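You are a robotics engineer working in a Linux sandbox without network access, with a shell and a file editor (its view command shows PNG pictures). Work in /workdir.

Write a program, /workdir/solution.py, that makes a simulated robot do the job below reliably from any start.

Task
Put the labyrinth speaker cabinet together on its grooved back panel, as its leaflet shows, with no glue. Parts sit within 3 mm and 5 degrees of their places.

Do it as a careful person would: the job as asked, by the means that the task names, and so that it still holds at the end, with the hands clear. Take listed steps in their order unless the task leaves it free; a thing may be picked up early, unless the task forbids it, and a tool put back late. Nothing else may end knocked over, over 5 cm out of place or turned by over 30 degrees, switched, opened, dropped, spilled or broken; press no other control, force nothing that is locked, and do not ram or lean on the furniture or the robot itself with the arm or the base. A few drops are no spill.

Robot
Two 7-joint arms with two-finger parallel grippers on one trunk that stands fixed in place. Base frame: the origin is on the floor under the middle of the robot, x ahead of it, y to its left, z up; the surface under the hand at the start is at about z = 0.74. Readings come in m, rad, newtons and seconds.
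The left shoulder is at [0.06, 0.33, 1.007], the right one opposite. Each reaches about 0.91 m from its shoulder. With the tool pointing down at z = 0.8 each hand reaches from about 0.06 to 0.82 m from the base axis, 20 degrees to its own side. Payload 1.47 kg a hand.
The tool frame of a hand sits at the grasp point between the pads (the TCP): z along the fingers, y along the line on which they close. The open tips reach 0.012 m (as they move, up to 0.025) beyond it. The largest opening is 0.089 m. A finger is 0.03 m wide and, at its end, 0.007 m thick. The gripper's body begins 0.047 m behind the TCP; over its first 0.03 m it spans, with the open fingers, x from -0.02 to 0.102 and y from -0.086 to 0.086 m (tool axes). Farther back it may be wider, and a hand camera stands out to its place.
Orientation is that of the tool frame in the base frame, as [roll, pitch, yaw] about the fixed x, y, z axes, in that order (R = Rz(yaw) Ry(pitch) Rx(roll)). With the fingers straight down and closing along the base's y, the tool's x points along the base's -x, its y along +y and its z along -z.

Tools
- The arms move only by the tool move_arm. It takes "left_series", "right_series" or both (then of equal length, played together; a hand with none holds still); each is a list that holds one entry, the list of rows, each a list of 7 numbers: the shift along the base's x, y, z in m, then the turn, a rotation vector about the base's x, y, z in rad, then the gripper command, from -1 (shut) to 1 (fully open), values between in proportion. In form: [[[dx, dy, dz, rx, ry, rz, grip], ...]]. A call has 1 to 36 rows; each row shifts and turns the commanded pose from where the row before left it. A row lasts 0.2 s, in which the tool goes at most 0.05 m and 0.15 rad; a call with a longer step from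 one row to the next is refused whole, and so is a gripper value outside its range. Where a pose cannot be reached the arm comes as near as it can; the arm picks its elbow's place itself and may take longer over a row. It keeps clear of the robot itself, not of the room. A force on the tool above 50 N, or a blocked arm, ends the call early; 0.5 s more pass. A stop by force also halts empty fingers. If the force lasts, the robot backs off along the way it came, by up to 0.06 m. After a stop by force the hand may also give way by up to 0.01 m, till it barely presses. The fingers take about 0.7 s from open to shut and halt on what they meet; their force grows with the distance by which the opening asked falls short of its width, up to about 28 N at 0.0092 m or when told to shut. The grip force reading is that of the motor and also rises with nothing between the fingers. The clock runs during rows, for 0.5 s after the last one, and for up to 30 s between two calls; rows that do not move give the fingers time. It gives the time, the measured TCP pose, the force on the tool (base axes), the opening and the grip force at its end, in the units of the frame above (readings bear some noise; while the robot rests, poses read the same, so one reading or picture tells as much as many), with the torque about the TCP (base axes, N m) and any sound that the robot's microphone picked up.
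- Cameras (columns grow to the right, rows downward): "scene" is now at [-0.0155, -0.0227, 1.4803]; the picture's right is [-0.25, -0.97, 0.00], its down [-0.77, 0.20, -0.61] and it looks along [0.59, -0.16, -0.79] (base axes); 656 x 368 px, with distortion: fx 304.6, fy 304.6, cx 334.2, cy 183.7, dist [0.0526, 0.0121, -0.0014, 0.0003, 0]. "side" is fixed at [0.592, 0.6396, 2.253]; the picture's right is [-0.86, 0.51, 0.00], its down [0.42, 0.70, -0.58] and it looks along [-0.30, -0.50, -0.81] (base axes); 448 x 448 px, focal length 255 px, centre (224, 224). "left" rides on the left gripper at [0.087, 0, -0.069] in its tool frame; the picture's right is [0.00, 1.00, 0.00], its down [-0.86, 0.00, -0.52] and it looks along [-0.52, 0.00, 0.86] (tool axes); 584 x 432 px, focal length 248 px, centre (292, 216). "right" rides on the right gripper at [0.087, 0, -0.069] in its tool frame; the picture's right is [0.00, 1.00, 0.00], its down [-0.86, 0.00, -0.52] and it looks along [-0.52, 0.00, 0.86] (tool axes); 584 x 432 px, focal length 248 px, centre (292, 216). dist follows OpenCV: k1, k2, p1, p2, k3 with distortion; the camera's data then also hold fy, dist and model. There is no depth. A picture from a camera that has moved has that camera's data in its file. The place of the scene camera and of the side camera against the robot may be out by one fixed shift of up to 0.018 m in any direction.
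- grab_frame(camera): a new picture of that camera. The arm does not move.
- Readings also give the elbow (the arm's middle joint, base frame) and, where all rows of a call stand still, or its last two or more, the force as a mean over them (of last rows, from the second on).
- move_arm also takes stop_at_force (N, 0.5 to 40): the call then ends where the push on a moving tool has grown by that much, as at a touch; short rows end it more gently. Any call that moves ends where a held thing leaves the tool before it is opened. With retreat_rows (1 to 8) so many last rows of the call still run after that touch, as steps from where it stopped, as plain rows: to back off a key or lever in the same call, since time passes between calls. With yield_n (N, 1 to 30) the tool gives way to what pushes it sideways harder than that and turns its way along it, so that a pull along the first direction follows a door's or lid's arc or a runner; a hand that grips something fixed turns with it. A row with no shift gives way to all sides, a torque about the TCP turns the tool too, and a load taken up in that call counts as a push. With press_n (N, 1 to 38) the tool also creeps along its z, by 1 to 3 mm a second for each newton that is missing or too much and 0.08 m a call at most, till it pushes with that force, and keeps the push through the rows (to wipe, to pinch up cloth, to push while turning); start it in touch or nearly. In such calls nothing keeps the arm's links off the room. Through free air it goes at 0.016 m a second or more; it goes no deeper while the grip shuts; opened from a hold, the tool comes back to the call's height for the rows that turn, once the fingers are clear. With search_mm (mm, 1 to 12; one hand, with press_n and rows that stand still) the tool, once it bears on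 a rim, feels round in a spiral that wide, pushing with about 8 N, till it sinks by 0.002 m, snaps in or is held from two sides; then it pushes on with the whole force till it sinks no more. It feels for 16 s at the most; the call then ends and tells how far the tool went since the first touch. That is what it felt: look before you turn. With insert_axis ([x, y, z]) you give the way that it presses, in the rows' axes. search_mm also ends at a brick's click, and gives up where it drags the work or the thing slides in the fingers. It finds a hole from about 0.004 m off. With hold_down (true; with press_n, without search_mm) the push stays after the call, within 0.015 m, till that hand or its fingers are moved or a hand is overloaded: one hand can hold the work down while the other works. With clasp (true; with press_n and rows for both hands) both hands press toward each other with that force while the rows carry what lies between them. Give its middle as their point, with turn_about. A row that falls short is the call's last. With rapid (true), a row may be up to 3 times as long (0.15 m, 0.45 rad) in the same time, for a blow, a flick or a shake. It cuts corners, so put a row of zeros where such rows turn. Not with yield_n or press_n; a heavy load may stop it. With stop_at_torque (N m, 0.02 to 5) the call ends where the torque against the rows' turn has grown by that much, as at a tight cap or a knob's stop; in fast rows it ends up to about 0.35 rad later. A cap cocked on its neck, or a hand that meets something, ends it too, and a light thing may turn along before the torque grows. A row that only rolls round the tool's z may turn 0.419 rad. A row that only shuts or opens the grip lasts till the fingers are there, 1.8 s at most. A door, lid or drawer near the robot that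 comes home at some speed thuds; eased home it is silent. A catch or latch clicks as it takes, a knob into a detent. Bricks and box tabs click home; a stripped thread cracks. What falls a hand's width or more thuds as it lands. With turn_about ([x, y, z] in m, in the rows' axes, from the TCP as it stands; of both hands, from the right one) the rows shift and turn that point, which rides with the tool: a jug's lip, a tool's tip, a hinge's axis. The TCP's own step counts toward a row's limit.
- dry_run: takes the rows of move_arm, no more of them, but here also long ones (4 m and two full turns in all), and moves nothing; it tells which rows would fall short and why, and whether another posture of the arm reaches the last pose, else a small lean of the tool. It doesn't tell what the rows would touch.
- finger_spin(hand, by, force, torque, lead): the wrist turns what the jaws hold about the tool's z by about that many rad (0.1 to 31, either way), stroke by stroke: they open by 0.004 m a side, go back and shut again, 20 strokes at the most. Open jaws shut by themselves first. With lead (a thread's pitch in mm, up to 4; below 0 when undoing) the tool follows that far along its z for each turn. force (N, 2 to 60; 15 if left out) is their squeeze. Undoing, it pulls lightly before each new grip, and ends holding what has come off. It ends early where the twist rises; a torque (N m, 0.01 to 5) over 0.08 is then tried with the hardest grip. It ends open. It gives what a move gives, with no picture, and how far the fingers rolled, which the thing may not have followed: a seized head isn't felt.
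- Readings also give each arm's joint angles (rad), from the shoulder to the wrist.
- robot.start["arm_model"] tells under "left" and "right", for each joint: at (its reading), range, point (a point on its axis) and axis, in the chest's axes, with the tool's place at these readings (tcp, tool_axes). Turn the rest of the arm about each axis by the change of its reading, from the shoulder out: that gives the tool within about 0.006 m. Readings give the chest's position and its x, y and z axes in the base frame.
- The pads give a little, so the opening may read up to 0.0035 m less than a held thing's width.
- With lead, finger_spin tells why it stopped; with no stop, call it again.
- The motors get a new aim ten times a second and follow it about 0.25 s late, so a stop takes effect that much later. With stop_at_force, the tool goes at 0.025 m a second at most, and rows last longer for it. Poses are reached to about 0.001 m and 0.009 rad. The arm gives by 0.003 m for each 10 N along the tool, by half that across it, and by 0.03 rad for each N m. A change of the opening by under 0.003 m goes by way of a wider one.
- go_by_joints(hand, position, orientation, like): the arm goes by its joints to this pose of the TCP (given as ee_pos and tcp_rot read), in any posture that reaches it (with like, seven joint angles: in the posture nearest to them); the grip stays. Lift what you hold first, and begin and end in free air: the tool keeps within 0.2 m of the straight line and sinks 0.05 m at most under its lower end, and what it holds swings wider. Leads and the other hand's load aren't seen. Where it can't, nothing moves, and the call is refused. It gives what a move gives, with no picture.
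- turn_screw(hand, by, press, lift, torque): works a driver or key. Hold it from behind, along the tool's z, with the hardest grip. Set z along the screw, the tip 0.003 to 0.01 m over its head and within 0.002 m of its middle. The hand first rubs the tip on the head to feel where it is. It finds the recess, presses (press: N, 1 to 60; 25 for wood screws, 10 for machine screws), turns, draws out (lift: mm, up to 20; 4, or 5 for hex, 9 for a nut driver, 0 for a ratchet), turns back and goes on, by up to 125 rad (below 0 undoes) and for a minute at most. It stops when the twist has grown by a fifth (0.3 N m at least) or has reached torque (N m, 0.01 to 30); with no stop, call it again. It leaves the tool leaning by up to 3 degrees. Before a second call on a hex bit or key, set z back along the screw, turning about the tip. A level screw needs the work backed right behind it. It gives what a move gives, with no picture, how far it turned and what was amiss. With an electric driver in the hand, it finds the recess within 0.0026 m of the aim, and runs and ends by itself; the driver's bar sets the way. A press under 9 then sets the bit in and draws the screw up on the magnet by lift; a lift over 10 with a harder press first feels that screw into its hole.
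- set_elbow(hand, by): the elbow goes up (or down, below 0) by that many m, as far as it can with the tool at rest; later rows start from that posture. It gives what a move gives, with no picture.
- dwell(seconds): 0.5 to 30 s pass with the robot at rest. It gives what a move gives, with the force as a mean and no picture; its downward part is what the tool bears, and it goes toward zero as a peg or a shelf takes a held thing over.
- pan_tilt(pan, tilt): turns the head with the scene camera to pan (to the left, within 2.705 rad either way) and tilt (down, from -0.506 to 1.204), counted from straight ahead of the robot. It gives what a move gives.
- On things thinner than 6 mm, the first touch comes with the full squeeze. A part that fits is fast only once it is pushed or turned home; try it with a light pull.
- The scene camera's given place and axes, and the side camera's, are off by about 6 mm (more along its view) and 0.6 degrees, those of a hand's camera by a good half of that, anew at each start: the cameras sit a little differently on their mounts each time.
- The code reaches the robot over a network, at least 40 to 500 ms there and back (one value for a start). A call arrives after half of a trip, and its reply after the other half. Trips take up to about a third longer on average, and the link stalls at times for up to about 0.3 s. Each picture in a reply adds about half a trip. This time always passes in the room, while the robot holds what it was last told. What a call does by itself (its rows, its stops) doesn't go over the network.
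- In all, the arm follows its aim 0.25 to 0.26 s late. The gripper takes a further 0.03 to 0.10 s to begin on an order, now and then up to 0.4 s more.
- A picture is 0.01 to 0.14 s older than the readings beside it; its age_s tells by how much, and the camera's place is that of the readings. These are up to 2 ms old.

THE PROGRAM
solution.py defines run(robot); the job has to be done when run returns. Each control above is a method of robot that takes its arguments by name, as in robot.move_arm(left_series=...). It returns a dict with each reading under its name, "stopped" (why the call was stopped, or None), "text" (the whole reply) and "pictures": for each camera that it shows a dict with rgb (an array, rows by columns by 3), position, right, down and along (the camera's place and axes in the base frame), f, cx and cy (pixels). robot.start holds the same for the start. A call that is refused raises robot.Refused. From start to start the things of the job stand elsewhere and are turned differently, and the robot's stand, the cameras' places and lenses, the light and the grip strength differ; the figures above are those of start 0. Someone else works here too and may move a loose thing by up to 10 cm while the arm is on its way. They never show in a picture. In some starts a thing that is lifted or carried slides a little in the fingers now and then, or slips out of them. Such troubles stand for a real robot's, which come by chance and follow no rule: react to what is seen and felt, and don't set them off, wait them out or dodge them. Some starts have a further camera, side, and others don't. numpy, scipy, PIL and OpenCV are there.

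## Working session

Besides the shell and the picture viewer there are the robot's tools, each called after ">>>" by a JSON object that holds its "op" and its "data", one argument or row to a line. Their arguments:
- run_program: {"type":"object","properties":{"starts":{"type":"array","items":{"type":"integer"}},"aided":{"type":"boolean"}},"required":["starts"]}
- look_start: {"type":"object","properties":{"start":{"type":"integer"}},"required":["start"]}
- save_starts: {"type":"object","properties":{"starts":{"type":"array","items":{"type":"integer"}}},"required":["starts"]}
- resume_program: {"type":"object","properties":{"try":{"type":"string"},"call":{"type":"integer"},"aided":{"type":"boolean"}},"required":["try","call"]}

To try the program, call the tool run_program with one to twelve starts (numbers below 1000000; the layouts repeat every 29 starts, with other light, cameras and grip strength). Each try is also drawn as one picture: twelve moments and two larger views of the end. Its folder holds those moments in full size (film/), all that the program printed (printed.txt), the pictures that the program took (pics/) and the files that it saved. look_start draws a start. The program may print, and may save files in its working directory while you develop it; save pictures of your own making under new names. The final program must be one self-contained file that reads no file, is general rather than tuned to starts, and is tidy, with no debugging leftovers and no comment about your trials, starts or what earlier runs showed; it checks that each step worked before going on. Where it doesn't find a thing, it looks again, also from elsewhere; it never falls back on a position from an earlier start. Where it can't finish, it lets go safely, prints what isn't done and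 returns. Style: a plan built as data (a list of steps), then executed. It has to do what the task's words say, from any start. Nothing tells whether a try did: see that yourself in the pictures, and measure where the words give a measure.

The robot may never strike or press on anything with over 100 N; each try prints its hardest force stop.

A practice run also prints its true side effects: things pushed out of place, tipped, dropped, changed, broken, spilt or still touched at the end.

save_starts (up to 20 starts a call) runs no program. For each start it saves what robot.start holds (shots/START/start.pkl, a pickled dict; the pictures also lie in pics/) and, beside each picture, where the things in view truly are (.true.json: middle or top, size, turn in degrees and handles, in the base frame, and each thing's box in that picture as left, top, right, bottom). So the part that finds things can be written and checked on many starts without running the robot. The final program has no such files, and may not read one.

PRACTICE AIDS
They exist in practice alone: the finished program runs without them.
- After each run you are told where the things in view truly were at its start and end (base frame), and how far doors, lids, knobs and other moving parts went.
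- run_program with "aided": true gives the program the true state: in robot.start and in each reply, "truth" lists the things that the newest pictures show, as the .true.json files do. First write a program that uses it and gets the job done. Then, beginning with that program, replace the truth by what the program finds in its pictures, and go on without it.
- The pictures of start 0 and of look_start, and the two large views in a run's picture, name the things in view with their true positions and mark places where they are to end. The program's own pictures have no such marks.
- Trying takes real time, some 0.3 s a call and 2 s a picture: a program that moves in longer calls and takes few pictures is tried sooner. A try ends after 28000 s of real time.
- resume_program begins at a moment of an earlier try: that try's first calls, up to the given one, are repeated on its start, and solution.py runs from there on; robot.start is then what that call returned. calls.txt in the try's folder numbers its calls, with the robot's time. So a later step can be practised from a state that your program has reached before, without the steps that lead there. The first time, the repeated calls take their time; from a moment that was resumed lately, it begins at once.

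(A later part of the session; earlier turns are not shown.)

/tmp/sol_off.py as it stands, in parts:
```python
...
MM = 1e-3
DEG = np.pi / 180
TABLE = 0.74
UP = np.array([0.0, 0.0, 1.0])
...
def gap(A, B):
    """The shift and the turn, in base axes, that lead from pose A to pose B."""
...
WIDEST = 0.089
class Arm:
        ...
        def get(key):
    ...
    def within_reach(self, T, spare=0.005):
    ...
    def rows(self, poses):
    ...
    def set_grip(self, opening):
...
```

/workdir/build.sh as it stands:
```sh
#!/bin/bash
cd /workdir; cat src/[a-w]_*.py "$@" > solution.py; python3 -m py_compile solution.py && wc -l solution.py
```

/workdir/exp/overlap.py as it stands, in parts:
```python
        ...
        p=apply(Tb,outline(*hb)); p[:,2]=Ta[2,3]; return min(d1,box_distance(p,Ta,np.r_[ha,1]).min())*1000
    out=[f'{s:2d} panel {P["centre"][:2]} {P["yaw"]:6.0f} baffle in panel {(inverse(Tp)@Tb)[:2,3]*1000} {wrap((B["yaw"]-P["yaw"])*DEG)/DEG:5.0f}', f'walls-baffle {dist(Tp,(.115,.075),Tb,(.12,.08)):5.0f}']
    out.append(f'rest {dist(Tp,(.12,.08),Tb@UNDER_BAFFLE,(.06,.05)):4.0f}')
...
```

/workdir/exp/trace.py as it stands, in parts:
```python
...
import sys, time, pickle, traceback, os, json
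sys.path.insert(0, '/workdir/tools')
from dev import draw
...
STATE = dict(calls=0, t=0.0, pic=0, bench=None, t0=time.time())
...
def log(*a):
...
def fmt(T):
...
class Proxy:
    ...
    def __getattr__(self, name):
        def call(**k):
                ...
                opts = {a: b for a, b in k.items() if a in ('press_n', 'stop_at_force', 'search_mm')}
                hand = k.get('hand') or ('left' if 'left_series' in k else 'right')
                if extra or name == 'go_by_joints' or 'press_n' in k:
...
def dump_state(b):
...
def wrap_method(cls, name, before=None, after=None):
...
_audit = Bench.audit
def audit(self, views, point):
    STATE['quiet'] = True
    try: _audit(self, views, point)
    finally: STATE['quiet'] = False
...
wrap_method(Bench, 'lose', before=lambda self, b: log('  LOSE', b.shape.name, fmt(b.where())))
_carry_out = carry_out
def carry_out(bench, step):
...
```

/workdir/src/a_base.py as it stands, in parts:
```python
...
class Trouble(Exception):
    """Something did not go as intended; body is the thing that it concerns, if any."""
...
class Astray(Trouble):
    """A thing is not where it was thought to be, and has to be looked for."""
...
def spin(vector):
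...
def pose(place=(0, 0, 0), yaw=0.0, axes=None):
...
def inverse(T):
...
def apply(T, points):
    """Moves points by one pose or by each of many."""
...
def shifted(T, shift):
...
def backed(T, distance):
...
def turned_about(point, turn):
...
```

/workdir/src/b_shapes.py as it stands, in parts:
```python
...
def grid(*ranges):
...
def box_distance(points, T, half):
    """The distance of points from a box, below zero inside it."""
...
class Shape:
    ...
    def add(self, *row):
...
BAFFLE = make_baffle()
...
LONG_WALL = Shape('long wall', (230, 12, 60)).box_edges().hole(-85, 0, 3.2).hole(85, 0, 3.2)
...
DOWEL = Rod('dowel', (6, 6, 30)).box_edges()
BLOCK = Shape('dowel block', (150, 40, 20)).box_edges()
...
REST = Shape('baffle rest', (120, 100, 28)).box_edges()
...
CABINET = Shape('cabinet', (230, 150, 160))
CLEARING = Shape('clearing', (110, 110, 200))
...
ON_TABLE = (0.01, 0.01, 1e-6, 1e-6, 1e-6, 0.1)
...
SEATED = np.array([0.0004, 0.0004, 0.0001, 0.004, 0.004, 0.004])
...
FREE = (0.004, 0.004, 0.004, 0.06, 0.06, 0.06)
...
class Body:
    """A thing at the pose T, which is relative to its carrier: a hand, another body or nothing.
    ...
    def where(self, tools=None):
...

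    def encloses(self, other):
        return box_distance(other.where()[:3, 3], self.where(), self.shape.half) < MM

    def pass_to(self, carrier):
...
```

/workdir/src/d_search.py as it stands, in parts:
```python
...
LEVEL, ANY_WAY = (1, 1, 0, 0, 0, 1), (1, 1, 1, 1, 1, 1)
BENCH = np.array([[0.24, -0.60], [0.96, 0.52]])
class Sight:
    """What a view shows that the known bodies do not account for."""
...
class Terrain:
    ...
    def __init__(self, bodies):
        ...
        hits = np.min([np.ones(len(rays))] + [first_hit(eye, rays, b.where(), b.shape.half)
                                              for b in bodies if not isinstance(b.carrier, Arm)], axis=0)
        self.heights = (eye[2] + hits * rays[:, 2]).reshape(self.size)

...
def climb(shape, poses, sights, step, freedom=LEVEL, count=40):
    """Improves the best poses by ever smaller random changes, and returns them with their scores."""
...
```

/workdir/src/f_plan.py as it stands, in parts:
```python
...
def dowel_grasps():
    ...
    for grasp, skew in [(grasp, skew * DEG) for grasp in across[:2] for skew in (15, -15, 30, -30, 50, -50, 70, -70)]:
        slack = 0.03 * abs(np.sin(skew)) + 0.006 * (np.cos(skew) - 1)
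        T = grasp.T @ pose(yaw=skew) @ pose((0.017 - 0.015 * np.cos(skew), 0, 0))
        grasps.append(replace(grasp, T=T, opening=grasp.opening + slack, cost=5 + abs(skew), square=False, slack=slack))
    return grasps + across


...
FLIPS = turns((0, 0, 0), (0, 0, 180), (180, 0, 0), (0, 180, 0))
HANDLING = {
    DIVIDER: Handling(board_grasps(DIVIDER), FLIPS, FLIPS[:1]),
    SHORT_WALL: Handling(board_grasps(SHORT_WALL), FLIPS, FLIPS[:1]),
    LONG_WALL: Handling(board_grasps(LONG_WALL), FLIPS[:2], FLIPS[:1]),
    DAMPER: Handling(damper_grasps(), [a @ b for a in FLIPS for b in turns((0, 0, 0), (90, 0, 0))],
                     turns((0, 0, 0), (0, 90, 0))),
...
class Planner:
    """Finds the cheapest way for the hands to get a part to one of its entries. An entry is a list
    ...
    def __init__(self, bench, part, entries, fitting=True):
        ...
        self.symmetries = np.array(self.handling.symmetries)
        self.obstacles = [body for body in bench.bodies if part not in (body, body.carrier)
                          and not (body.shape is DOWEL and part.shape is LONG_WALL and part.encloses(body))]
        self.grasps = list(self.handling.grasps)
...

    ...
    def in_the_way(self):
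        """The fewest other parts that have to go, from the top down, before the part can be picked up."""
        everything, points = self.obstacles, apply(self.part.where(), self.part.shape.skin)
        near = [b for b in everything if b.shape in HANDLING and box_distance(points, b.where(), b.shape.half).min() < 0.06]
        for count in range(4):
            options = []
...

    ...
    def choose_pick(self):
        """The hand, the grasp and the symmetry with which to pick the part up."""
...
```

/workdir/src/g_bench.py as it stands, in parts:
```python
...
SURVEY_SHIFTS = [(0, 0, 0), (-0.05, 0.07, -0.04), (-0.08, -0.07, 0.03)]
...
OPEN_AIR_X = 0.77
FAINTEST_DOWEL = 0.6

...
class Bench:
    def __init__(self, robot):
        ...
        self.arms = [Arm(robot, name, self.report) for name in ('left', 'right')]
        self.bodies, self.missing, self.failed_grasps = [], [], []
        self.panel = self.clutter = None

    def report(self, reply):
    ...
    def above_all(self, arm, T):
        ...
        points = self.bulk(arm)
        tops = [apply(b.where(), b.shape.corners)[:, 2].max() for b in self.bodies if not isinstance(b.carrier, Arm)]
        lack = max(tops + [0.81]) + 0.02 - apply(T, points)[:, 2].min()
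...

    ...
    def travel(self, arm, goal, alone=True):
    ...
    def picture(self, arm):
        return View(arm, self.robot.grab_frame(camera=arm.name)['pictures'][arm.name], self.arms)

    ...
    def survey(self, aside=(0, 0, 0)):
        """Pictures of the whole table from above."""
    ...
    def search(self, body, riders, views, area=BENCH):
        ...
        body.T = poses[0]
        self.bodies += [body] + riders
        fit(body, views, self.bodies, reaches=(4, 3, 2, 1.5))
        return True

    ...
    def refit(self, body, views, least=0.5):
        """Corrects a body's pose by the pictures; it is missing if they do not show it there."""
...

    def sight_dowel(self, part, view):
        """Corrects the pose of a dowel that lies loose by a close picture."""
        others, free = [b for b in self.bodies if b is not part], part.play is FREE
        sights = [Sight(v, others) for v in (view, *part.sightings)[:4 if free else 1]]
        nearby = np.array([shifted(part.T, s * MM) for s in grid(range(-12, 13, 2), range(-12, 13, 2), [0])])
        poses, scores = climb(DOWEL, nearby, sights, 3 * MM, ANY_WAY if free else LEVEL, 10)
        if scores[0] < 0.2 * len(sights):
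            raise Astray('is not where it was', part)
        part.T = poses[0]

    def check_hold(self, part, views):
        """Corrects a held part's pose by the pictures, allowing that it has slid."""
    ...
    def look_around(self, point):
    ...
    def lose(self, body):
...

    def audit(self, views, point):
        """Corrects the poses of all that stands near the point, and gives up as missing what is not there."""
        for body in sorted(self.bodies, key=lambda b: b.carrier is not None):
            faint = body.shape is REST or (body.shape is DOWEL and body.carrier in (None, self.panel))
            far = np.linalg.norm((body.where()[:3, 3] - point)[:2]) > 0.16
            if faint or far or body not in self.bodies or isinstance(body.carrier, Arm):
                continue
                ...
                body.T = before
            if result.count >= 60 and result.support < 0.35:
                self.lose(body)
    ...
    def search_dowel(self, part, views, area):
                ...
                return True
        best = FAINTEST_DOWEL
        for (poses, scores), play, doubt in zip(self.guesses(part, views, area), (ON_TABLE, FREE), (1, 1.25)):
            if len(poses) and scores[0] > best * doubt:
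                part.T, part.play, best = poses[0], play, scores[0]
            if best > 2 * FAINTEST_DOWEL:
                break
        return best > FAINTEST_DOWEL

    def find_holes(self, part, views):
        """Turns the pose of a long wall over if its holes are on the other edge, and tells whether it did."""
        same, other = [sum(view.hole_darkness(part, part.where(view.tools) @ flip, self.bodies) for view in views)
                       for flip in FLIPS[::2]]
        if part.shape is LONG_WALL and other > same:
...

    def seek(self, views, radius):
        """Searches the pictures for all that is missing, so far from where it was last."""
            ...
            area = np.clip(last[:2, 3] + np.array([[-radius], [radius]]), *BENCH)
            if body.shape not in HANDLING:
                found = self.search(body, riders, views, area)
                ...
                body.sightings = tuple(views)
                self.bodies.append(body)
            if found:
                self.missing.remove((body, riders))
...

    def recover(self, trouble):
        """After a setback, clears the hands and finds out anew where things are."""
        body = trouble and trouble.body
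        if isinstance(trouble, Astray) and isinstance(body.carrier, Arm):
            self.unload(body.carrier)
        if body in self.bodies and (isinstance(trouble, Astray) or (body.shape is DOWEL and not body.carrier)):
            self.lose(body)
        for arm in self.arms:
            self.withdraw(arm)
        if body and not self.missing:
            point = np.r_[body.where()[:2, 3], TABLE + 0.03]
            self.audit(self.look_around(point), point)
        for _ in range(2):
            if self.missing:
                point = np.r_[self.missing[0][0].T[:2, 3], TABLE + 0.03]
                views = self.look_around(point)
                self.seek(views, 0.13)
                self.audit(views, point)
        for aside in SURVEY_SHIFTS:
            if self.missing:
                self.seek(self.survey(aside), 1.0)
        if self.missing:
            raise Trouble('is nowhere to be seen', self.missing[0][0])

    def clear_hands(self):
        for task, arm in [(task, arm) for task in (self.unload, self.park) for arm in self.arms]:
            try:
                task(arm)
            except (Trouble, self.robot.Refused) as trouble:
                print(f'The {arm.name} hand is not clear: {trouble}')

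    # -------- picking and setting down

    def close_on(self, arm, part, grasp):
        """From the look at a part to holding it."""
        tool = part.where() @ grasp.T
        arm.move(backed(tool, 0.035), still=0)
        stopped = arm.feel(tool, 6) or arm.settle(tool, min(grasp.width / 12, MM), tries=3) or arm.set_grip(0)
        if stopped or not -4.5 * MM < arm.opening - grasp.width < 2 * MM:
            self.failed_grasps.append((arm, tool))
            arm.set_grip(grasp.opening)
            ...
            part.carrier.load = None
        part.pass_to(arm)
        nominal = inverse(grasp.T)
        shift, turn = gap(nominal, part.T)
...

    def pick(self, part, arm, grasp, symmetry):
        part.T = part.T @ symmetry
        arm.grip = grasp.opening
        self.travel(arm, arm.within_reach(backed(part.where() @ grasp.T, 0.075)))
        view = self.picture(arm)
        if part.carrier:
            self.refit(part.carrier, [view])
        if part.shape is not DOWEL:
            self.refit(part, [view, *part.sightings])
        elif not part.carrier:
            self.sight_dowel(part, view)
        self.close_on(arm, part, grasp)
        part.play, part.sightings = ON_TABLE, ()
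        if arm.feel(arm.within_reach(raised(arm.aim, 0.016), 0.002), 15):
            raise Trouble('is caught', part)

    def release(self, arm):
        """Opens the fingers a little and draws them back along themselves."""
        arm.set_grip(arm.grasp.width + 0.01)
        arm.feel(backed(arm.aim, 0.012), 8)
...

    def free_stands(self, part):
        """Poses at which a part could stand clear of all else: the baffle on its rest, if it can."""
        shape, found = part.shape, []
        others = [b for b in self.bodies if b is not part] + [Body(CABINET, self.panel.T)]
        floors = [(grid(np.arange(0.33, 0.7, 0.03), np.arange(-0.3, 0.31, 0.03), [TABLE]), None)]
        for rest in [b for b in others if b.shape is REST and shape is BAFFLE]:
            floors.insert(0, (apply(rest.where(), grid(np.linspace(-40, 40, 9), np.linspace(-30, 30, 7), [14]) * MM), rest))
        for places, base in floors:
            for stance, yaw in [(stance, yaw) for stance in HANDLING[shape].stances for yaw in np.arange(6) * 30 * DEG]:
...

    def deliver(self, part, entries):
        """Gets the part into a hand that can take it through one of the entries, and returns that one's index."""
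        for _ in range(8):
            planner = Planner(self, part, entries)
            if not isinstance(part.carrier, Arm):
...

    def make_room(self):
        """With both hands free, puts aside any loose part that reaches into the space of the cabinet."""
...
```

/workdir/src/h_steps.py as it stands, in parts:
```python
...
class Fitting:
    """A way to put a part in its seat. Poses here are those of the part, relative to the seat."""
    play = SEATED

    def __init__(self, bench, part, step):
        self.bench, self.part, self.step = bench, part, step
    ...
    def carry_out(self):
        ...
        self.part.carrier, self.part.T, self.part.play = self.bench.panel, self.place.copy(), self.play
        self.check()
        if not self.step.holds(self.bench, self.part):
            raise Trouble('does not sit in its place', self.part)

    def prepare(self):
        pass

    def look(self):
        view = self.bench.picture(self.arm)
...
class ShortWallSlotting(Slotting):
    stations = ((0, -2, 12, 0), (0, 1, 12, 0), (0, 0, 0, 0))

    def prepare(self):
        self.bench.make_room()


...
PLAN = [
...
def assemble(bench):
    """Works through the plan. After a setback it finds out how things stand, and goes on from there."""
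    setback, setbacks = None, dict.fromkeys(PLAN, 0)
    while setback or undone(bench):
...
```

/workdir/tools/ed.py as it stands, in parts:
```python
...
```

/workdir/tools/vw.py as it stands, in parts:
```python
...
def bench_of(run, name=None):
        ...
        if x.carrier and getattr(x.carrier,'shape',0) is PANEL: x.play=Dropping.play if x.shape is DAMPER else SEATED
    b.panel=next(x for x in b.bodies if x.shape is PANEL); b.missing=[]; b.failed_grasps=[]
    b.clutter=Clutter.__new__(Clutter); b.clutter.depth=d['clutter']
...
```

```bash
cd /workdir && cat > /tmp/e2.py <<'E'
import sys; sys.path.insert(0,'/workdir/tools')
from ed import *
sub('src/f_plan.py','''if part not in (body, body.carrier)
                          and not (body.shape is DOWEL and part.shape is LONG_WALL and part.encloses(body))]''','if part not in (body, body.carrier)]')
sub('src/f_plan.py','''        slack = 0.03 * abs(np.sin(skew)) + 0.006 * (np.cos(skew) - 1)
        T = grasp.T @ pose(yaw=skew) @ pose((0.017 - 0.015 * np.cos(skew), 0, 0))
''','''        length, width = np.abs(spin(UP * skew)[:2, :2]) @ (0.03, 0.006)
        T, slack = grasp.T @ pose(yaw=skew) @ pose((0.0165 - length / 2, 0, 0)), width - grasp.width
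''')
sub('src/b_shapes.py','''    def encloses(self, other):
        return box_distance(other.where()[:3, 3], self.where(), self.shape.half) < MM
''','''    def in_hand(self):
        return self.carrier.in_hand() if isinstance(self.carrier, Body) else self.carrier is not None

    def distance_from(self, other):
        return box_distance(apply(self.where(), self.shape.skin), other.where(), other.shape.half).min()
''')
sub('src/f_plan.py','''        everything, points = self.obstacles, apply(self.part.where(), self.part.shape.skin)
        near = [b for b in everything if b.shape in HANDLING and box_distance(points, b.where(), b.shape.half).min() < 0.06]
''','''        everything = self.obstacles
        near = [b for b in everything if b.shape in HANDLING and self.part.distance_from(b) < 0.06]
''')
sub('src/d_search.py','for b in bodies if not isinstance(b.carrier, Arm)]','for b in bodies if not b.in_hand()]')
G='src/g_bench.py'
sub(G,'for b in self.bodies if not isinstance(b.carrier, Arm)]','for b in self.bodies if not b.in_hand()]')
sub(G,'or body not in self.bodies or isinstance(body.carrier, Arm):','or body not in self.bodies or body.in_hand():')
sub(G,"self.bodies, self.missing, self.failed_grasps = [], [], []","self.bodies, self.missing, self.failed_grasps, self.false_finds = [], [], [], []")
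sub(G,"faint = body.shape is REST or (body.shape is DOWEL and body.carrier in (None, self.panel))","faint = body.shape is REST or (body.shape is DOWEL and getattr(body.carrier, 'shape', None) is not BLOCK)")
between(G,'    def sight_dowel','    def check_hold','''    def sight_dowel(self, part, view):
        """Corrects the pose of a dowel that lies loose by a close picture."""
        others, free = [b for b in self.bodies if b is not part], part.play is FREE
        sights = [Sight(v, others) for v in (view, *part.sightings)[:4 if free else 1]]
        turned = [turned_about(part.T[:3, 3], UP * yaw) @ part.T for yaw in np.arange(0, np.pi if not free else 0.1, 0.15)]
        nearby = np.array([shifted(T, s * MM) for T in turned for s in grid(range(-20, 21, 2), range(-20, 21, 2), [0])])
        poses, scores = climb(DOWEL, nearby, sights, 3 * MM, ANY_WAY if free else LEVEL, 10)
        if scores[0] < FAINTEST_DOWEL * len(sights):
            raise Astray('is not where it was', part)
        part.T = min(poses[0] @ np.array(FLIPS), key=lambda T: np.linalg.norm(gap(T, part.T)[1]))
''')
sub(G,'FAINTEST_DOWEL = 0.6','FAINTEST_DOWEL, PLAIN_DOWEL = 0.2, 0.6')
between(G,'        best = FAINTEST_DOWEL\n','    def find_holes','''        best = FAINTEST_DOWEL
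        for (poses, scores), play, trust in zip(self.guesses(part, views, area), (ON_TABLE, FREE), (1, 0.8)):
            scores = trust * scores / 3 * (poses[:, 2, 3] < TABLE + 0.068)
            for place in self.false_finds:
                scores[np.linalg.norm(poses[:, :3, 3] - place, axis=1) < 0.012] *= 0.6
            if len(poses) and scores.max() > best:
                part.T, part.play, best = poses[scores.argmax()], play, scores.max()
            if best > PLAIN_DOWEL:
                break
        return best > FAINTEST_DOWEL

''')
between(G,'    def recover(','    def clear_hands','''    def recover(self, trouble):
        """After a setback, clears the hands and finds out anew where things are."""
        body = trouble and trouble.body
        if isinstance(trouble, (Astray, Blocked)) and body.in_hand():
            self.unload(body.carrier)
        elif isinstance(trouble, Blocked):
            return self.dig_out(body)
        elif body in self.bodies and body.shape is DOWEL and body.sightings:
            self.false_finds.append(body.T[:3, 3])
        if body in self.bodies and (isinstance(trouble, Astray) or (body.shape is DOWEL and not body.carrier)):
            self.lose(body)
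        for arm in self.arms:
            self.withdraw(arm)
        if body and not self.missing:
            point = np.r_[body.where()[:2, 3], TABLE + 0.03]
            self.audit(self.look_around(point), point, body)
        return self.find_missing()

    def find_missing(self):
        """Looks where things were last, then all over the table, then into the cabinet and under the baffle."""
        for _ in range(2):
            if self.missing:
                self.search_around(self.missing[0][0].T[:2, 3])
        for aside in SURVEY_SHIFTS:
            if self.missing:
                self.seek(self.survey(aside), BENCH)
        for end in (-0.06, 0.06):
            if self.missing and self.panel in self.bodies:
                self.search_around(apply(self.panel.T, (end, 0, 0))[:2])
        for baffle in [b for b in self.bodies if b.shape is BAFFLE and self.missing and self.panel in self.bodies]:
            before = replace(baffle)
            self.put_aside(baffle, before)
            self.search_around(before.where()[:2, 3])
        if self.missing:
            raise Trouble('is nowhere to be seen', self.missing[0][0])

    def search_around(self, place):
        point = np.r_[place, TABLE + 0.03]
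        views = self.look_around(point)
        self.seek(views, np.clip(place + np.array([[-0.13], [0.13]]), *BENCH))
        self.audit(views, point)

    def dig_out(self, part):
        """Takes away whatever keeps the fingers from a part, and sets the part down in the open."""
        clearing = Body(CLEARING, pose(part.where()[:3, 3]))
        for other in Planner(self, part, [[part.where()]]).in_the_way() + [part]:
            self.put_aside(other, clearing)

''')
between(G,'    def seek(self','            if body.shape not in HANDLING','''    def seek(self, views, area):
        """Searches an area in the pictures for all that is missing."""
        for body, riders in list(self.missing):
            last = body.T
''')
sub(G,'''    def audit(self, views, point):
        """Corrects the poses of all that stands near the point, and gives up as missing what is not there."""''',
'''    def audit(self, views, point, suspect=None):
        """Corrects the poses of all that stands near the point, and gives up as missing what is not there."""''')
sub(G,"if result.count >= 60 and result.support < 0.35:","if result.count >= 60 and result.support < (0.6 if body is suspect else 0.35):")
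sub(G,"not -4.5 * MM < arm.opening - grasp.width < 2 * MM:","not -4.5 * MM < arm.opening - grasp.width < 2 * MM + grasp.slack:")
sub(G,'''        part.pass_to(arm)
        nominal''','''        for dowel in [b for b in self.bodies if b.shape is DOWEL and b.carrier is part.carrier is self.panel]:
            if dowel is not part and dowel.distance_from(part) < -MM:
                dowel.pass_to(part)
        part.pass_to(arm)
        nominal''')
between(G,'    def pick(self','        self.close_on(arm, part, grasp)\n        part.play','''    def pick(self, part, arm, grasp, symmetry):
        """Picks a part up, unless a close look shows it so far off that the grasp has to be chosen anew."""
        part.T = part.T @ symmetry
        arm.grip, expected = grasp.opening, part.where()
        self.travel(arm, arm.within_reach(backed(expected @ grasp.T, 0.075)))
        view = self.picture(arm)
        if part.carrier:
            self.refit(part.carrier, [view])
        if part.shape is not DOWEL:
            self.refit(part, [view, *part.sightings])
        elif not part.carrier:
            self.sight_dowel(part, view)
        shift, turn = gap(expected, part.where())
        if np.linalg.norm(shift) > 6 * MM or np.linalg.norm(turn) > 8 * DEG:
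            return
''')
sub(G,"arm.set_grip(arm.grasp.width + 0.01)","arm.set_grip(max(arm.grasp.width, arm.opening) + 0.01)")
sub(G,'''    def free_stands(self, part):
        """Poses at which a part could stand clear of all else: the baffle on its rest, if it can."""
        shape, found = part.shape, []
        others = [b for b in self.bodies if b is not part] + [Body(CABINET, self.panel.T)]''','''    def free_stands(self, part, *avoid):
        """Poses at which a part could stand clear of all else: the baffle on its rest, if it can."""
        shape, found = part.shape, []
        others = [b for b in self.bodies if part not in (b, b.carrier)] + [Body(CABINET, self.panel.T), *avoid]''')
sub(G,'''    def deliver(self, part, entries):''','''    def deliver(self, part, entries, fitting=True):''')
sub(G,"planner = Planner(self, part, entries)","planner = Planner(self, part, entries, fitting)")
between(G,'    def make_room',None,'''    def make_room(self, parts):
        """With both hands free, puts aside those of the parts that reach into the space of the cabinet."""
        for part in sorted(parts, key=lambda b: -b.where()[2, 3]):
            if part.distance_from(Body(CABINET, self.panel.T)) < 0.015 and not any(arm.load for arm in self.arms):
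                self.put_aside(part)

    def put_aside(self, part, *avoid):
        stands = self.free_stands(part, *avoid)
        self.set_down(part, stands[self.deliver(part, [[T] for T in stands], fitting=False)])
''')
H='src/h_steps.py'
sub(H,'''    def prepare(self):
        pass
''','''    def prepare(self):
        self.bench.make_room([b for b in self.bench.bodies if b is not self.part and not b.carrier
                              and (b.sightings or b.shape in self.obstructions)])
''')
sub(H,'''    play = SEATED

    def __init__''','''    play, obstructions = SEATED, ()

    def __init__''')
sub(H,'''    stations = ((0, -2, 12, 0), (0, 1, 12, 0), (0, 0, 0, 0))

    def prepare(self):
        self.bench.make_room()
''','''    stations = ((0, -2, 12, 0), (0, 1, 12, 0), (0, 0, 0, 0))
    obstructions = (BAFFLE,)
''')
sub(H,'''        self.check()
        if not''','''        self.check()
        for dowel in self.bench.riders(self.part):
            dowel.pass_to(self.bench.panel)
        if not''')
T='exp/trace.py'
sub(T,'def audit(self, views, point):','def audit(self, views, point, *a):')
sub(T,'_audit(self, views, point)','_audit(self, views, point, *a)')
sub(T,"_carry_out = carry_out","""wrap_method(Planner, 'in_the_way', after=lambda self, r: log('  DIG', [(b.shape.name, (b.where()[:3, 3] * 1e3).round().tolist()) for b in r]))
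wrap_method(Bench, 'put_aside', before=lambda self, p, *a: log('  ASIDE', p.shape.name))
_carry_out = carry_out""")
sub('tools/vw.py','b.failed_grasps=[]','b.failed_grasps=[]; b.false_finds=[]')
E
python3 /tmp/e2.py; cat > exp/drop.py <<'E'


# ================= injected drops (development only)
import zlib
DROP = dict(due=None, seen=set(), rng=None, skip=set(), chance=json.load(open('/workdir/exp/drop.json')))
MOST_SETBACKS = DROP['chance'].get('setbacks', 5)


def _arm_drop(self, r, arm, part, grasp):
    step = STATE.get('step')
    if step not in DROP['seen']:
        DROP['seen'].add(step)
        if DROP['rng'].random() < DROP['chance'][part.shape.name]:
            DROP['due'] = DROP['rng'].uniform(*DROP['chance']['delay']); DROP['rows'] = 0; DROP['part'] = part
            log(f'  (drop due after {DROP["due"]:.1f}s of carrying)')
wrap_method(Bench, 'close_on', after=_arm_drop)


class Dropper:
    def __init__(self, robot):
        self._r = robot; self.start = robot.start; self.Refused = robot.Refused
        DROP['rng'] = np.random.default_rng(zlib.crc32(robot.start['pictures']['left']['rgb'].tobytes()) + DROP['chance'].get('seed', 0))

    def __getattr__(self, name):
        return getattr(self._r, name)

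    def move_arm(self, **k):
        hand = 'left' if 'left_series' in k else 'right'; key = hand + '_series'; rows = k[key][0]
        arm = STATE['bench'].arms[hand == 'right']
        if DROP['due'] is None or arm.load is not DROP['part'] or 'press_n' in k or rows[0][6] > -0.99:
            if DROP['due'] is not None and not DROP['part'].in_hand(): DROP['due'] = None
            return self._r.move_arm(**k)
        n = int(DROP['due'] / 0.2) + 3 - DROP['rows']
        DROP['rows'] += len(rows)
        if n >= min(len(rows), 33):
            return self._r.move_arm(**k)
        DROP['due'] = None; n = max(n, 0)
        g = min(2 * (arm.grasp.width + 0.008) / WIDEST - 1, 1)
        out = rows[:n] + [r[:6] + [g] for r in (rows[n:] + [[0.0] * 7] * 2)[:2]]
        self._r.move_arm(**{key: [out]})
        STATE['calls'] += 1
        r = self._r.move_arm(**{key: [[[0.0] * 6 + [-1.0]] * 4]})
        r['stopped'] = 'the held thing left the tool'
        STATE['bench'].report(r)
        log('  DROPPED', arm.load.shape.name, fmt(arm.load.where()), 'in panel', (inverse(STATE['bench'].panel.T) @ arm.load.where())[:3, 3] * 1e3)
        return r


_carry_out2 = carry_out
def carry_out(bench, step):
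    STATE['step'] = step
    return _carry_out2(bench, step)

_undone = undone
def undone(bench):
    return [s for s in _undone(bench) if s not in DROP['skip']]

_assemble = assemble
def assemble(bench):
    import copy
    while True:
        try:
            return _assemble(bench)
        except Trouble as t:
            step = (undone(bench) or [None])[0]
            log('GIVEUP', step and step.name, t)
            pickle.dump(dump_state(bench), open(f'giveup_{STATE["calls"]:04d}_{PLAN.index(step) if step else 14}.pkl', 'wb'))
            if step is None or step.shape in (LONG_WALL, BAFFLE) or len(DROP['skip']) > 2 or bench.panel not in bench.bodies: raise
            DROP['skip'].add(step); bench.missing = []
            if step.shape is DOWEL: DROP['skip'].add(PLAN[-1])
            bench.clear_hands()
            if t.body in bench.bodies and t.body.shape is step.shape:
                t.body.pass_to(None); t.body.shape = copy.copy(t.body.shape); t.body.sightings = ()

_run2 = run
def run(robot):
    _run2(Dropper(robot))
E
echo '{"divider":0.5,"damper":0.5,"short wall":0.5,"long wall":0.5,"dowel":0.8,"baffle":0.8,"delay":[0.2,6.5],"setbacks":5}' > exp/drop.json
./build.sh exp/trace.py exp/drop.py; python3 exp/fall.py 021_start30 state_0361_10.pkl 59 60 61 2>&1 | tail -5; python3 exp/fall.py 021_start35 state_0321_9.pkl 54 55 56 2>&1 | tail -5
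```

```text
2259 solution.py
[([0.724, -0.292, 0.75], 3.05), ([0.758, -0.35, 0.763], 1.29), ([0.758, -0.35, 0.763], 1.29), ([0.757, -0.35, 0.764], 1.29), ([0.757, -0.35, 0.765], 1.23)] 5.63848352432251
True False 7.16594672203064
found [ 724.1  -292.74  743.  ] [ 84.74 -90.     0.  ]
[[0.0, 0.0, 0.0], [0.0, 0.0, 0.0]] Fit(count=174, support=np.float64(0.4942528735632184), merit=np.float64(0.4118442079927588))
the dowel is hemmed in
[([0.482, -0.009, 0.81], 1.81), ([0.482, -0.008, 0.81], 1.78), ([0.482, -0.009, 0.811], 1.76), ([0.482, -0.009, 0.811], 1.75), ([0.397, -0.071, 0.81], 1.72)] 7.2923359870910645
True False 9.067791938781738
found [ 425.39 -112.59  743.  ] [170.54 -90.     0.  ]
[[0.0, 0.0, 0.0], [0.0, 0.0, np.float64(-0.04)]] Fit(count=174, support=np.float64(0.7413793103448276), merit=np.float64(0.48723008133886614))
left [21.4  0.   0. ] 0.03 25.559825329895048
```

```bash
cd /workdir && python3 - <<'E'
import sys; sys.path.insert(0,'/workdir/tools')
from ed import *
sub('src/g_bench.py','''                self.bodies.append(body)
            if found''','''                self.bodies += [body] + riders
            if found''')
sub('src/h_steps.py','''        self.check()
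        for dowel in self.bench.riders(self.part):
            dowel.pass_to(self.bench.panel)
''','''        for dowel in self.bench.riders(self.part):
            dowel.pass_to(self.bench.panel)
        self.check()
''')
E
cat > exp/q2.py <<'E'
import sys; sys.path.insert(0,'/workdir/tools')
from vw import *
import warnings, collections; warnings.simplefilter('ignore')
b=bench_of('021_start30','state_0361_10.pkl'); part=b.bodies[-1]
part.T=pose((.7241,-.29274,.743),axes=Rotation.from_euler('xyz',[84.74,-90,0],degrees=True).as_matrix())
t=time.time(); g=Planner(b,part,[[part.where()]]).in_the_way(); print([x.shape.name for x in g],time.time()-t)
cl=Body(CLEARING,pose(part.T[:3,3])); st=b.free_stands(g[0],cl); print(len(st)); show('st',st[0])
print(Planner(b,g[0],[[T] for T in st],False).choose_pick()[0].name)
st=b.free_stands(g[0],replace(g[0])); print(len(st)); show('st',st[0])
rng=np.random.default_rng(0); n=0
while n<25:
    part.T=b.panel.T@pose((rng.uniform(-.1,.1),rng.uniform(-.06,.06),.0105),rng.uniform(0,6.3))@pose(axes=spin((0,np.pi/2,0)))
    if min(part.distance_from(x) for x in b.bodies if x is not part and x is not b.panel)<-.0005: continue
    n+=1; t=time.time()
    try: g=[x.shape.name for x in Planner(b,part,[[part.where()]]).in_the_way()]
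    except Trouble as e: g=e
    L=inverse(b.panel.T)@part.T
    print((L[:2,3]*1e3).round(),round(np.degrees(np.arctan2(L[1,2],L[0,2]))%180),g,round(time.time()-t,1))
E
python3 exp/q2.py
```

```text
['baffle'] 0.446216344833374
10
st [ 520.38 -389.59  774.  ] [0. 0. 0.]
rightTraceback (most recent call last):
  File "/workdir/exp/q2.py", line 9, in <module>
    st=b.free_stands(g[0],replace(g[0])); print(len(st)); show('st',st[0])
  File "/tmp/sol_off.py", line 1614, in free_stands
    raise Trouble('has no free place to be set down on', part)
sol_off.Trouble: the baffle has no free place to be set down on
```

```bash
cd /workdir && python3 - <<'E'
import sys; sys.path.insert(0,'/workdir/tools')
from ed import *
between('src/g_bench.py','''        floors = [(grid(np.arange(0.33''','''        for places, base in floors''','''        floors = [(apply(b.where(), grid(*[np.linspace(-1, 1, 9)] * 2, [1]) * (b.shape.half - (0.02, 0.02, 0))), b)
                  for base in (REST, RACK) for b in others if b.shape is base and shape is BAFFLE]
        floors.append((grid(np.arange(0.33, 0.7, 0.03), np.arange(-0.39, 0.4, 0.03), [TABLE]), None))
''')
sub('src/g_bench.py','the baffle on its rest, if it can.','the baffle on its rest or the rack, if it can.')
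E
python3 exp/q2.py
```

```text
['baffle'] 0.4146854877471924
10
st [ 520.38 -389.59  774.  ] [0. 0. 0.]
right
32
st [605.14 255.65 766.  ] [0. 0. 0.]
[87. 38.] 1 ['short wall'] 1.7
[-65.  44.] 15 ['short wall'] 1.5
[-75.  20.] 54 [] 0.3
[-83.  40.] 104 ['short wall'] 1.3
[-52.  45.] 21 ['long wall'] 1.6
[-19. -36.] 33 ['divider'] 2.0
[-79.  15.] 155 [] 0.3
[-12.  55.] 0 ['long wall'] 1.8
[90. -5.] 94 ['divider'] 2.1
[ 86. -46.] 83 ['divider', 'short wall'] 3.1
[85. 56.] 5 ['long wall'] 1.6
[-87.  41.] 24 ['long wall'] 1.3
[-17.  38.] 46 ['divider', 'damper'] 4.4
[-19.  49.] 16 ['long wall', 'damper'] 4.6
[ 89. -45.] 132 ['long wall'] 1.5
[-88. -14.] 155 ['dowel'] 1.8
[76. 37.] 61 ['short wall'] 2.0
[-21.  49.] 23 ['divider', 'long wall'] 4.4
[ 16. -37.] 10 ['divider', 'damper'] 7.3
[  5. -49.] 174 ['divider'] 2.5
[-62.  21.] 70 [] 0.3
[-86.  -0.] 89 [] 0.4
[-65. -13.] 23 [] 0.3
[53. 50.] 46 ['long wall'] 2.1
[-81.   9.] 71 [] 0.4
```

```bash
cd /workdir && ./build.sh exp/trace.py exp/drop.py && cat exp/drop.json
```

```text
2259 solution.py
{"divider":0.5,"damper":0.5,"short wall":0.5,"long wall":0.5,"dowel":0.8,"baffle":0.8,"delay":[0.2,6.5],"setbacks":5}
```

>>> {"op": "run_program", "data": {
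  "starts": [37,38,39,40],
  "aided": true
}}

```text
start 37: the program ran to its end; ended at 194 s after 126 calls; force stops 0; side effects: none; picture: runs/025_start37/film.png
truly, at the start (base frame, m): grooved back panel middle [0.547, 0.017, 0.747], turned 122.0 degrees; long wall middle [0.749, 0.251, 0.778], turned -93.0 degrees; long wall middle [0.709, 0.253, 0.778], turned -93.0 degrees; short wall middle [0.669, 0.255, 0.778], turned -93.0 degrees; short wall middle [0.629, 0.257, 0.778], turned -93.0 degrees; walnut divider middle [0.589, 0.259, 0.778], turned -93.0 degrees; walnut divider middle [0.549, 0.261, 0.778], turned -93.0 degrees; walnut divider middle [0.509, 0.263, 0.778], turned -93.0 degrees; foam damper middle [0.743, 0.1, 0.763], turned -87.0 degrees; foam damper middle [0.727, -0.03, 0.763], turned -27.0 degrees; short dowel middle [0.751, -0.143, 0.764], turned -84.0 degrees; short dowel middle [0.755, -0.179, 0.764], turned -84.0 degrees; short dowel middle [0.759, -0.215, 0.764], turned -84.0 degrees; bamboo baffle middle [0.595, -0.285, 0.774], turned -100.0 degrees; blue terminal pack middle [0.48, -0.605, 0.75], turned -3.0 degrees; green resistor pack middle [0.435, -0.685, 0.749], turned 6.0 degrees
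truly, at the end (base frame, m): grooved back panel middle [0.547, 0.017, 0.747], turned 122.0 degrees; long wall middle [0.749, 0.251, 0.778], turned -93.0 degrees; long wall middle [0.709, 0.253, 0.778], turned -93.0 degrees; short wall middle [0.669, 0.255, 0.778], turned -93.0 degrees; short wall middle [0.629, 0.257, 0.778], turned -93.0 degrees; walnut divider middle [0.589, 0.259, 0.778], turned -93.0 degrees; walnut divider middle [0.549, 0.261, 0.778], turned -93.0 degrees; walnut divider middle [0.509, 0.263, 0.778], turned -93.0 degrees; foam damper middle [0.743, 0.1, 0.763], turned -87.0 degrees; foam damper middle [0.727, -0.03, 0.763], turned -27.0 degrees; bamboo baffle middle [0.595, -0.285, 0.774], turned -100.0 degrees; blue terminal pack middle [0.48, -0.605, 0.75], turned -3.0 degrees; green banana plug middle [0.53, 0.585, 0.746], turned -90.0 degrees; blue banana plug middle [0.53, 0.625, 0.746], turned -90.0 degrees; green banana plug middle [0.53, 0.545, 0.746], turned -90.0 degrees; blue banana plug middle [0.53, 0.665, 0.746], turned -90.0 degrees
the back panel does not show alike from all sides
the right arm did not get there: fell short
the back panel does not show alike from all sides
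Cannot go on: the kit cannot be found
Not done: first divider, second divider, third divider, first damper, second damper, first short wall, second short wall, first long wall, second long wall, first dowel, second dowel, third dowel, fourth dowel, baffle

start 38: the program ran to its end; ended at 1873 s after 1020 calls; force stops 0; side effects: none; picture: runs/025_start38/film.png
truly, at the start (base frame, m): grooved back panel middle [0.541, -0.128, 0.747], turned -100.0 degrees; long wall middle [0.756, 0.177, 0.778], turned -95.0 degrees; long wall middle [0.716, 0.181, 0.778], turned -95.0 degrees; short wall middle [0.676, 0.184, 0.778], turned -95.0 degrees; short wall middle [0.636, 0.187, 0.778], turned -95.0 degrees; walnut divider middle [0.597, 0.191, 0.778], turned -95.0 degrees; walnut divider middle [0.557, 0.194, 0.778], turned -95.0 degrees; walnut divider middle [0.517, 0.197, 0.778], turned -95.0 degrees; foam damper middle [0.721, -0.024, 0.763], turned -114.0 degrees; foam damper middle [0.694, -0.145, 0.763], turned 100.0 degrees; short dowel middle [0.696, -0.298, 0.764], turned -91.0 degrees; short dowel middle [0.696, -0.334, 0.764], turned -91.0 degrees; short dowel middle [0.695, -0.37, 0.764], turned -91.0 degrees; short dowel middle [0.694, -0.406, 0.764], turned -91.0 degrees; bamboo baffle middle [0.524, -0.424, 0.774], turned -109.0 degrees; panel rest middle [0.525, -0.42, 0.754], turned -109.0 degrees
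truly, at the end (base frame, m): grooved back panel middle [0.543, -0.124, 0.747], turned -101.0 degrees; long wall middle [0.451, 0.09, 0.77], turned 180.0 degrees; long wall middle [0.475, -0.111, 0.779], turned -101.0 degrees; short wall middle [0.522, -0.231, 0.779], turned -11.0 degrees; short wall middle [0.563, -0.016, 0.779], turned 169.0 degrees; walnut divider middle [0.513, -0.181, 0.779], turned 169.0 degrees; walnut divider middle [0.559, -0.139, 0.779], turned 169.0 degrees; walnut divider middle [0.532, -0.083, 0.779], turned 169.0 degrees; foam damper middle [0.536, -0.16, 0.778], turned -100.0 degrees; foam damper middle [0.545, -0.112, 0.778], turned 80.0 degrees; short dowel middle [0.697, -0.298, 0.764], turned -91.0 degrees; short dowel middle [0.64, -0.288, 0.755], turned -23.0 degrees; short dowel middle [0.459, -0.194, 0.808], turned 79.0 degrees; short dowel middle [0.764, -0.423, 0.743], turned -114.0 degrees; bamboo baffle middle [0.524, -0.424, 0.774], turned -109.0 degrees; black banana plug middle [0.53, 0.595, 0.746], turned -90.0 degrees
the back panel does not show alike from all sides
second damper: the damper is not where it was
first long wall: the long wall has left the fingers
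first long wall: the long wall is hemmed in
first long wall: the long wall is upside down
first dowel: the dowel has left the fingers
first dowel: the dowel does not come between the fingers
first dowel: the dowel does not come between the fingers
first dowel: the dowel does not come between the fingers
first dowel: the dowel does not come between the fingers
first dowel: the dowel does not come between the fingers
third dowel: the dowel has left the fingers
solution.py:2140: UserWarning: Gimbal lock detected. Setting third angle to zero since it is not possible to uniquely determine all angles.
  STATE['quiet'] = False; after(self, r, T, time.time() - t, *a)
solution.py:2084: UserWarning: Gimbal lock detected. Setting third angle to zero since it is not possible to uniquely determine all angles.
  if before: before(self, *a, **k)
solution.py:2086: UserWarning: Gimbal lock detected. Setting third angle to zero since it is not possible to uniquely determine all angles.
  if after: after(self, r, *a, **k)
third dowel: the dowel does not come between the fingers
third dowel: the dowel is not where it was
third dowel: the dowel is hemmed in
third dowel: the dowel does not come between the fingers
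second long wall: the dowel does not come between the fingers
second long wall: the dowel does not come into the right grasp
second long wall: the dowel does not come into the right grasp
second long wall: the dowel does not come into the right grasp
second long wall: the dowel does not come into the right grasp
second long wall: the dowel does not come into the right grasp
Cannot go on: the dowel does not come into the right grasp
Not done: second long wall, third dowel, fourth dowel

start 39: the program ran to its end; ended at 1061 s after 532 calls; force stops 0; side effects: none; picture: runs/025_start39/film.png
truly, at the start (base frame, m): grooved back panel middle [0.429, -0.03, 0.747], turned 21.0 degrees; long wall middle [0.629, 0.25, 0.778], turned -86.0 degrees; long wall middle [0.589, 0.247, 0.778], turned -86.0 degrees; short wall middle [0.549, 0.244, 0.778], turned -86.0 degrees; short wall middle [0.509, 0.242, 0.778], turned -86.0 degrees; walnut divider middle [0.469, 0.239, 0.778], turned -86.0 degrees; walnut divider middle [0.429, 0.236, 0.778], turned -86.0 degrees; walnut divider middle [0.389, 0.233, 0.778], turned -86.0 degrees; foam damper middle [0.689, 0.08, 0.763], turned -64.0 degrees; foam damper middle [0.697, -0.313, 0.763], turned -27.0 degrees; short dowel middle [0.701, -0.061, 0.764], turned -82.0 degrees; short dowel middle [0.706, -0.096, 0.764], turned -82.0 degrees; short dowel middle [0.711, -0.132, 0.764], turned -82.0 degrees; short dowel middle [0.715, -0.168, 0.764], turned -82.0 degrees; bamboo baffle middle [0.539, -0.247, 0.774], turned -104.0 degrees; panel rest middle [0.54, -0.242, 0.754], turned -104.0 degrees
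truly, at the end (base frame, m): grooved back panel middle [0.433, -0.03, 0.747], turned 21.0 degrees; long wall middle [0.393, 0.072, 0.746], turned -159.0 degrees; long wall middle [0.457, -0.095, 0.779], turned 21.0 degrees; short wall middle [0.535, 0.009, 0.779], turned 111.0 degrees; short wall middle [0.331, -0.068, 0.779], turned 111.0 degrees; walnut divider middle [0.497, -0.026, 0.779], turned 111.0 degrees; walnut divider middle [0.404, -0.061, 0.779], turned 111.0 degrees; walnut divider middle [0.437, -0.009, 0.779], turned -69.0 degrees; foam damper middle [0.42, -0.036, 0.778], turned -159.0 degrees; foam damper middle [0.468, -0.017, 0.778], turned 21.0 degrees; bamboo baffle middle [0.539, -0.247, 0.774], turned -104.0 degrees; blue terminal pack middle [0.48, -0.605, 0.75], turned -3.0 degrees; green banana plug middle [0.53, 0.585, 0.746], turned -90.0 degrees; blue banana plug middle [0.53, 0.625, 0.746], turned -90.0 degrees; green banana plug middle [0.53, 0.545, 0.746], turned -90.0 degrees; blue banana plug middle [0.53, 0.665, 0.746], turned -90.0 degrees
truly, parts that move: kit box inner wall turns from 90 (shut) to 0 (open) degrees: 0 at the start, 0 to 0 on the way, 0 at the end
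first divider: the divider is not where it was
first divider: the divider has moved in the fingers
second divider: the divider is not where it was
first damper: the damper is not where it was
second damper: the damper has left the fingers
second damper: the damper is not where it was
second long wall: the long wall is not where it was
second long wall: the long wall is hemmed in
second long wall: the long wall lies where the fingers cannot get at it
second long wall: the long wall is hemmed in
second long wall: the long wall lies where the fingers cannot get at it
second long wall: the long wall is hemmed in
Cannot go on: the long wall is hemmed in
Not done: second long wall, first dowel, second dowel, third dowel, fourth dowel, baffle

start 40: the program ran to its end; ended at 1903 s after 935 calls; force stops 0; side effects: none; picture: runs/025_start40/film.png
truly, at the start (base frame, m): grooved back panel middle [0.49, -0.034, 0.747], turned 34.0 degrees; long wall middle [0.695, 0.249, 0.778], turned -74.0 degrees; long wall middle [0.656, 0.238, 0.778], turned -74.0 degrees; short wall middle [0.618, 0.227, 0.778], turned -74.0 degrees; short wall middle [0.58, 0.216, 0.778], turned -74.0 degrees; walnut divider middle [0.541, 0.205, 0.778], turned -74.0 degrees; walnut divider middle [0.503, 0.193, 0.778], turned -74.0 degrees; walnut divider middle [0.464, 0.182, 0.778], turned -74.0 degrees; foam damper middle [0.691, -0.002, 0.763], turned -103.0 degrees; foam damper middle [0.764, 0.023, 0.763], turned -20.0 degrees; short dowel middle [0.718, -0.105, 0.764], turned -71.0 degrees; short dowel middle [0.73, -0.139, 0.764], turned -71.0 degrees; short dowel middle [0.742, -0.173, 0.764], turned -71.0 degrees; short dowel middle [0.754, -0.208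, 0.764], turned -71.0 degrees; bamboo baffle middle [0.484, -0.383, 0.774], turned -61.0 degrees; panel rack middle [0.58, 0.216, 0.75], turned -74.0 degrees
truly, at the end (base frame, m): grooved back panel middle [0.498, -0.032, 0.747], turned 34.0 degrees; long wall middle [0.456, 0.027, 0.785], turned 34.0 degrees; long wall middle [0.538, -0.093, 0.78], turned -146.0 degrees; short wall middle [0.591, 0.031, 0.78], turned 124.0 degrees; short wall middle [0.407, -0.093, 0.779], turned -56.0 degrees; walnut divider middle [0.56, -0.013, 0.779], turned -56.0 degrees; walnut divider middle [0.497, -0.01, 0.779], turned -56.0 degrees; walnut divider middle [0.477, -0.069, 0.779], turned -56.0 degrees; foam damper middle [0.487, -0.039, 0.778], turned -146.0 degrees; foam damper middle [0.529, -0.012, 0.778], turned -146.0 degrees; bamboo baffle middle [0.484, -0.383, 0.774], turned -61.0 degrees; black banana plug middle [0.53, 0.605, 0.746], turned -90.0 degrees; blue banana plug middle [0.53, 0.565, 0.746], turned -90.0 degrees; black banana plug middle [0.53, 0.645, 0.746], turned -90.0 degrees; blue banana plug middle [0.53, 0.525, 0.746], turned -90.0 degrees; blue terminal pack middle [0.48, -0.705, 0.75], turned -3.0 degrees
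found no back panel
first divider: the divider has left the fingers
first damper: the damper is not where it was
second short wall: the short wall is not where it was
second short wall: the short wall is hemmed in
first long wall: the long wall has left the fingers
first dowel: the dowel has left the fingers
solution.py:2140: UserWarning: Gimbal lock detected. Setting third angle to zero since it is not possible to uniquely determine all angles.
  STATE['quiet'] = False; after(self, r, T, time.time() - t, *a)
solution.py:2084: UserWarning: Gimbal lock detected. Setting third angle to zero since it is not possible to uniquely determine all angles.
  if before: before(self, *a, **k)
first dowel: the dowel is not where it was
solution.py:2086: UserWarning: Gimbal lock detected. Setting third angle to zero since it is not possible to uniquely determine all angles.
  if after: after(self, r, *a, **k)
third dowel: the dowel has left the fingers
third dowel: the dowel does not come between the fingers
third dowel: the dowel is hemmed in
third dowel: the dowel is hemmed in
third dowel: the dowel is hemmed in
third dowel: the dowel is hemmed in
fourth dowel: the dowel is hemmed in
fourth dowel: the dowel lies where the fingers cannot get at it
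fourth dowel: the dowel does not come between the fingers
fourth dowel: the dowel does not come between the fingers
fourth dowel: the dowel does not come between the fingers
fourth dowel: the dowel does not come between the fingers
The cabinet is assembled.
```

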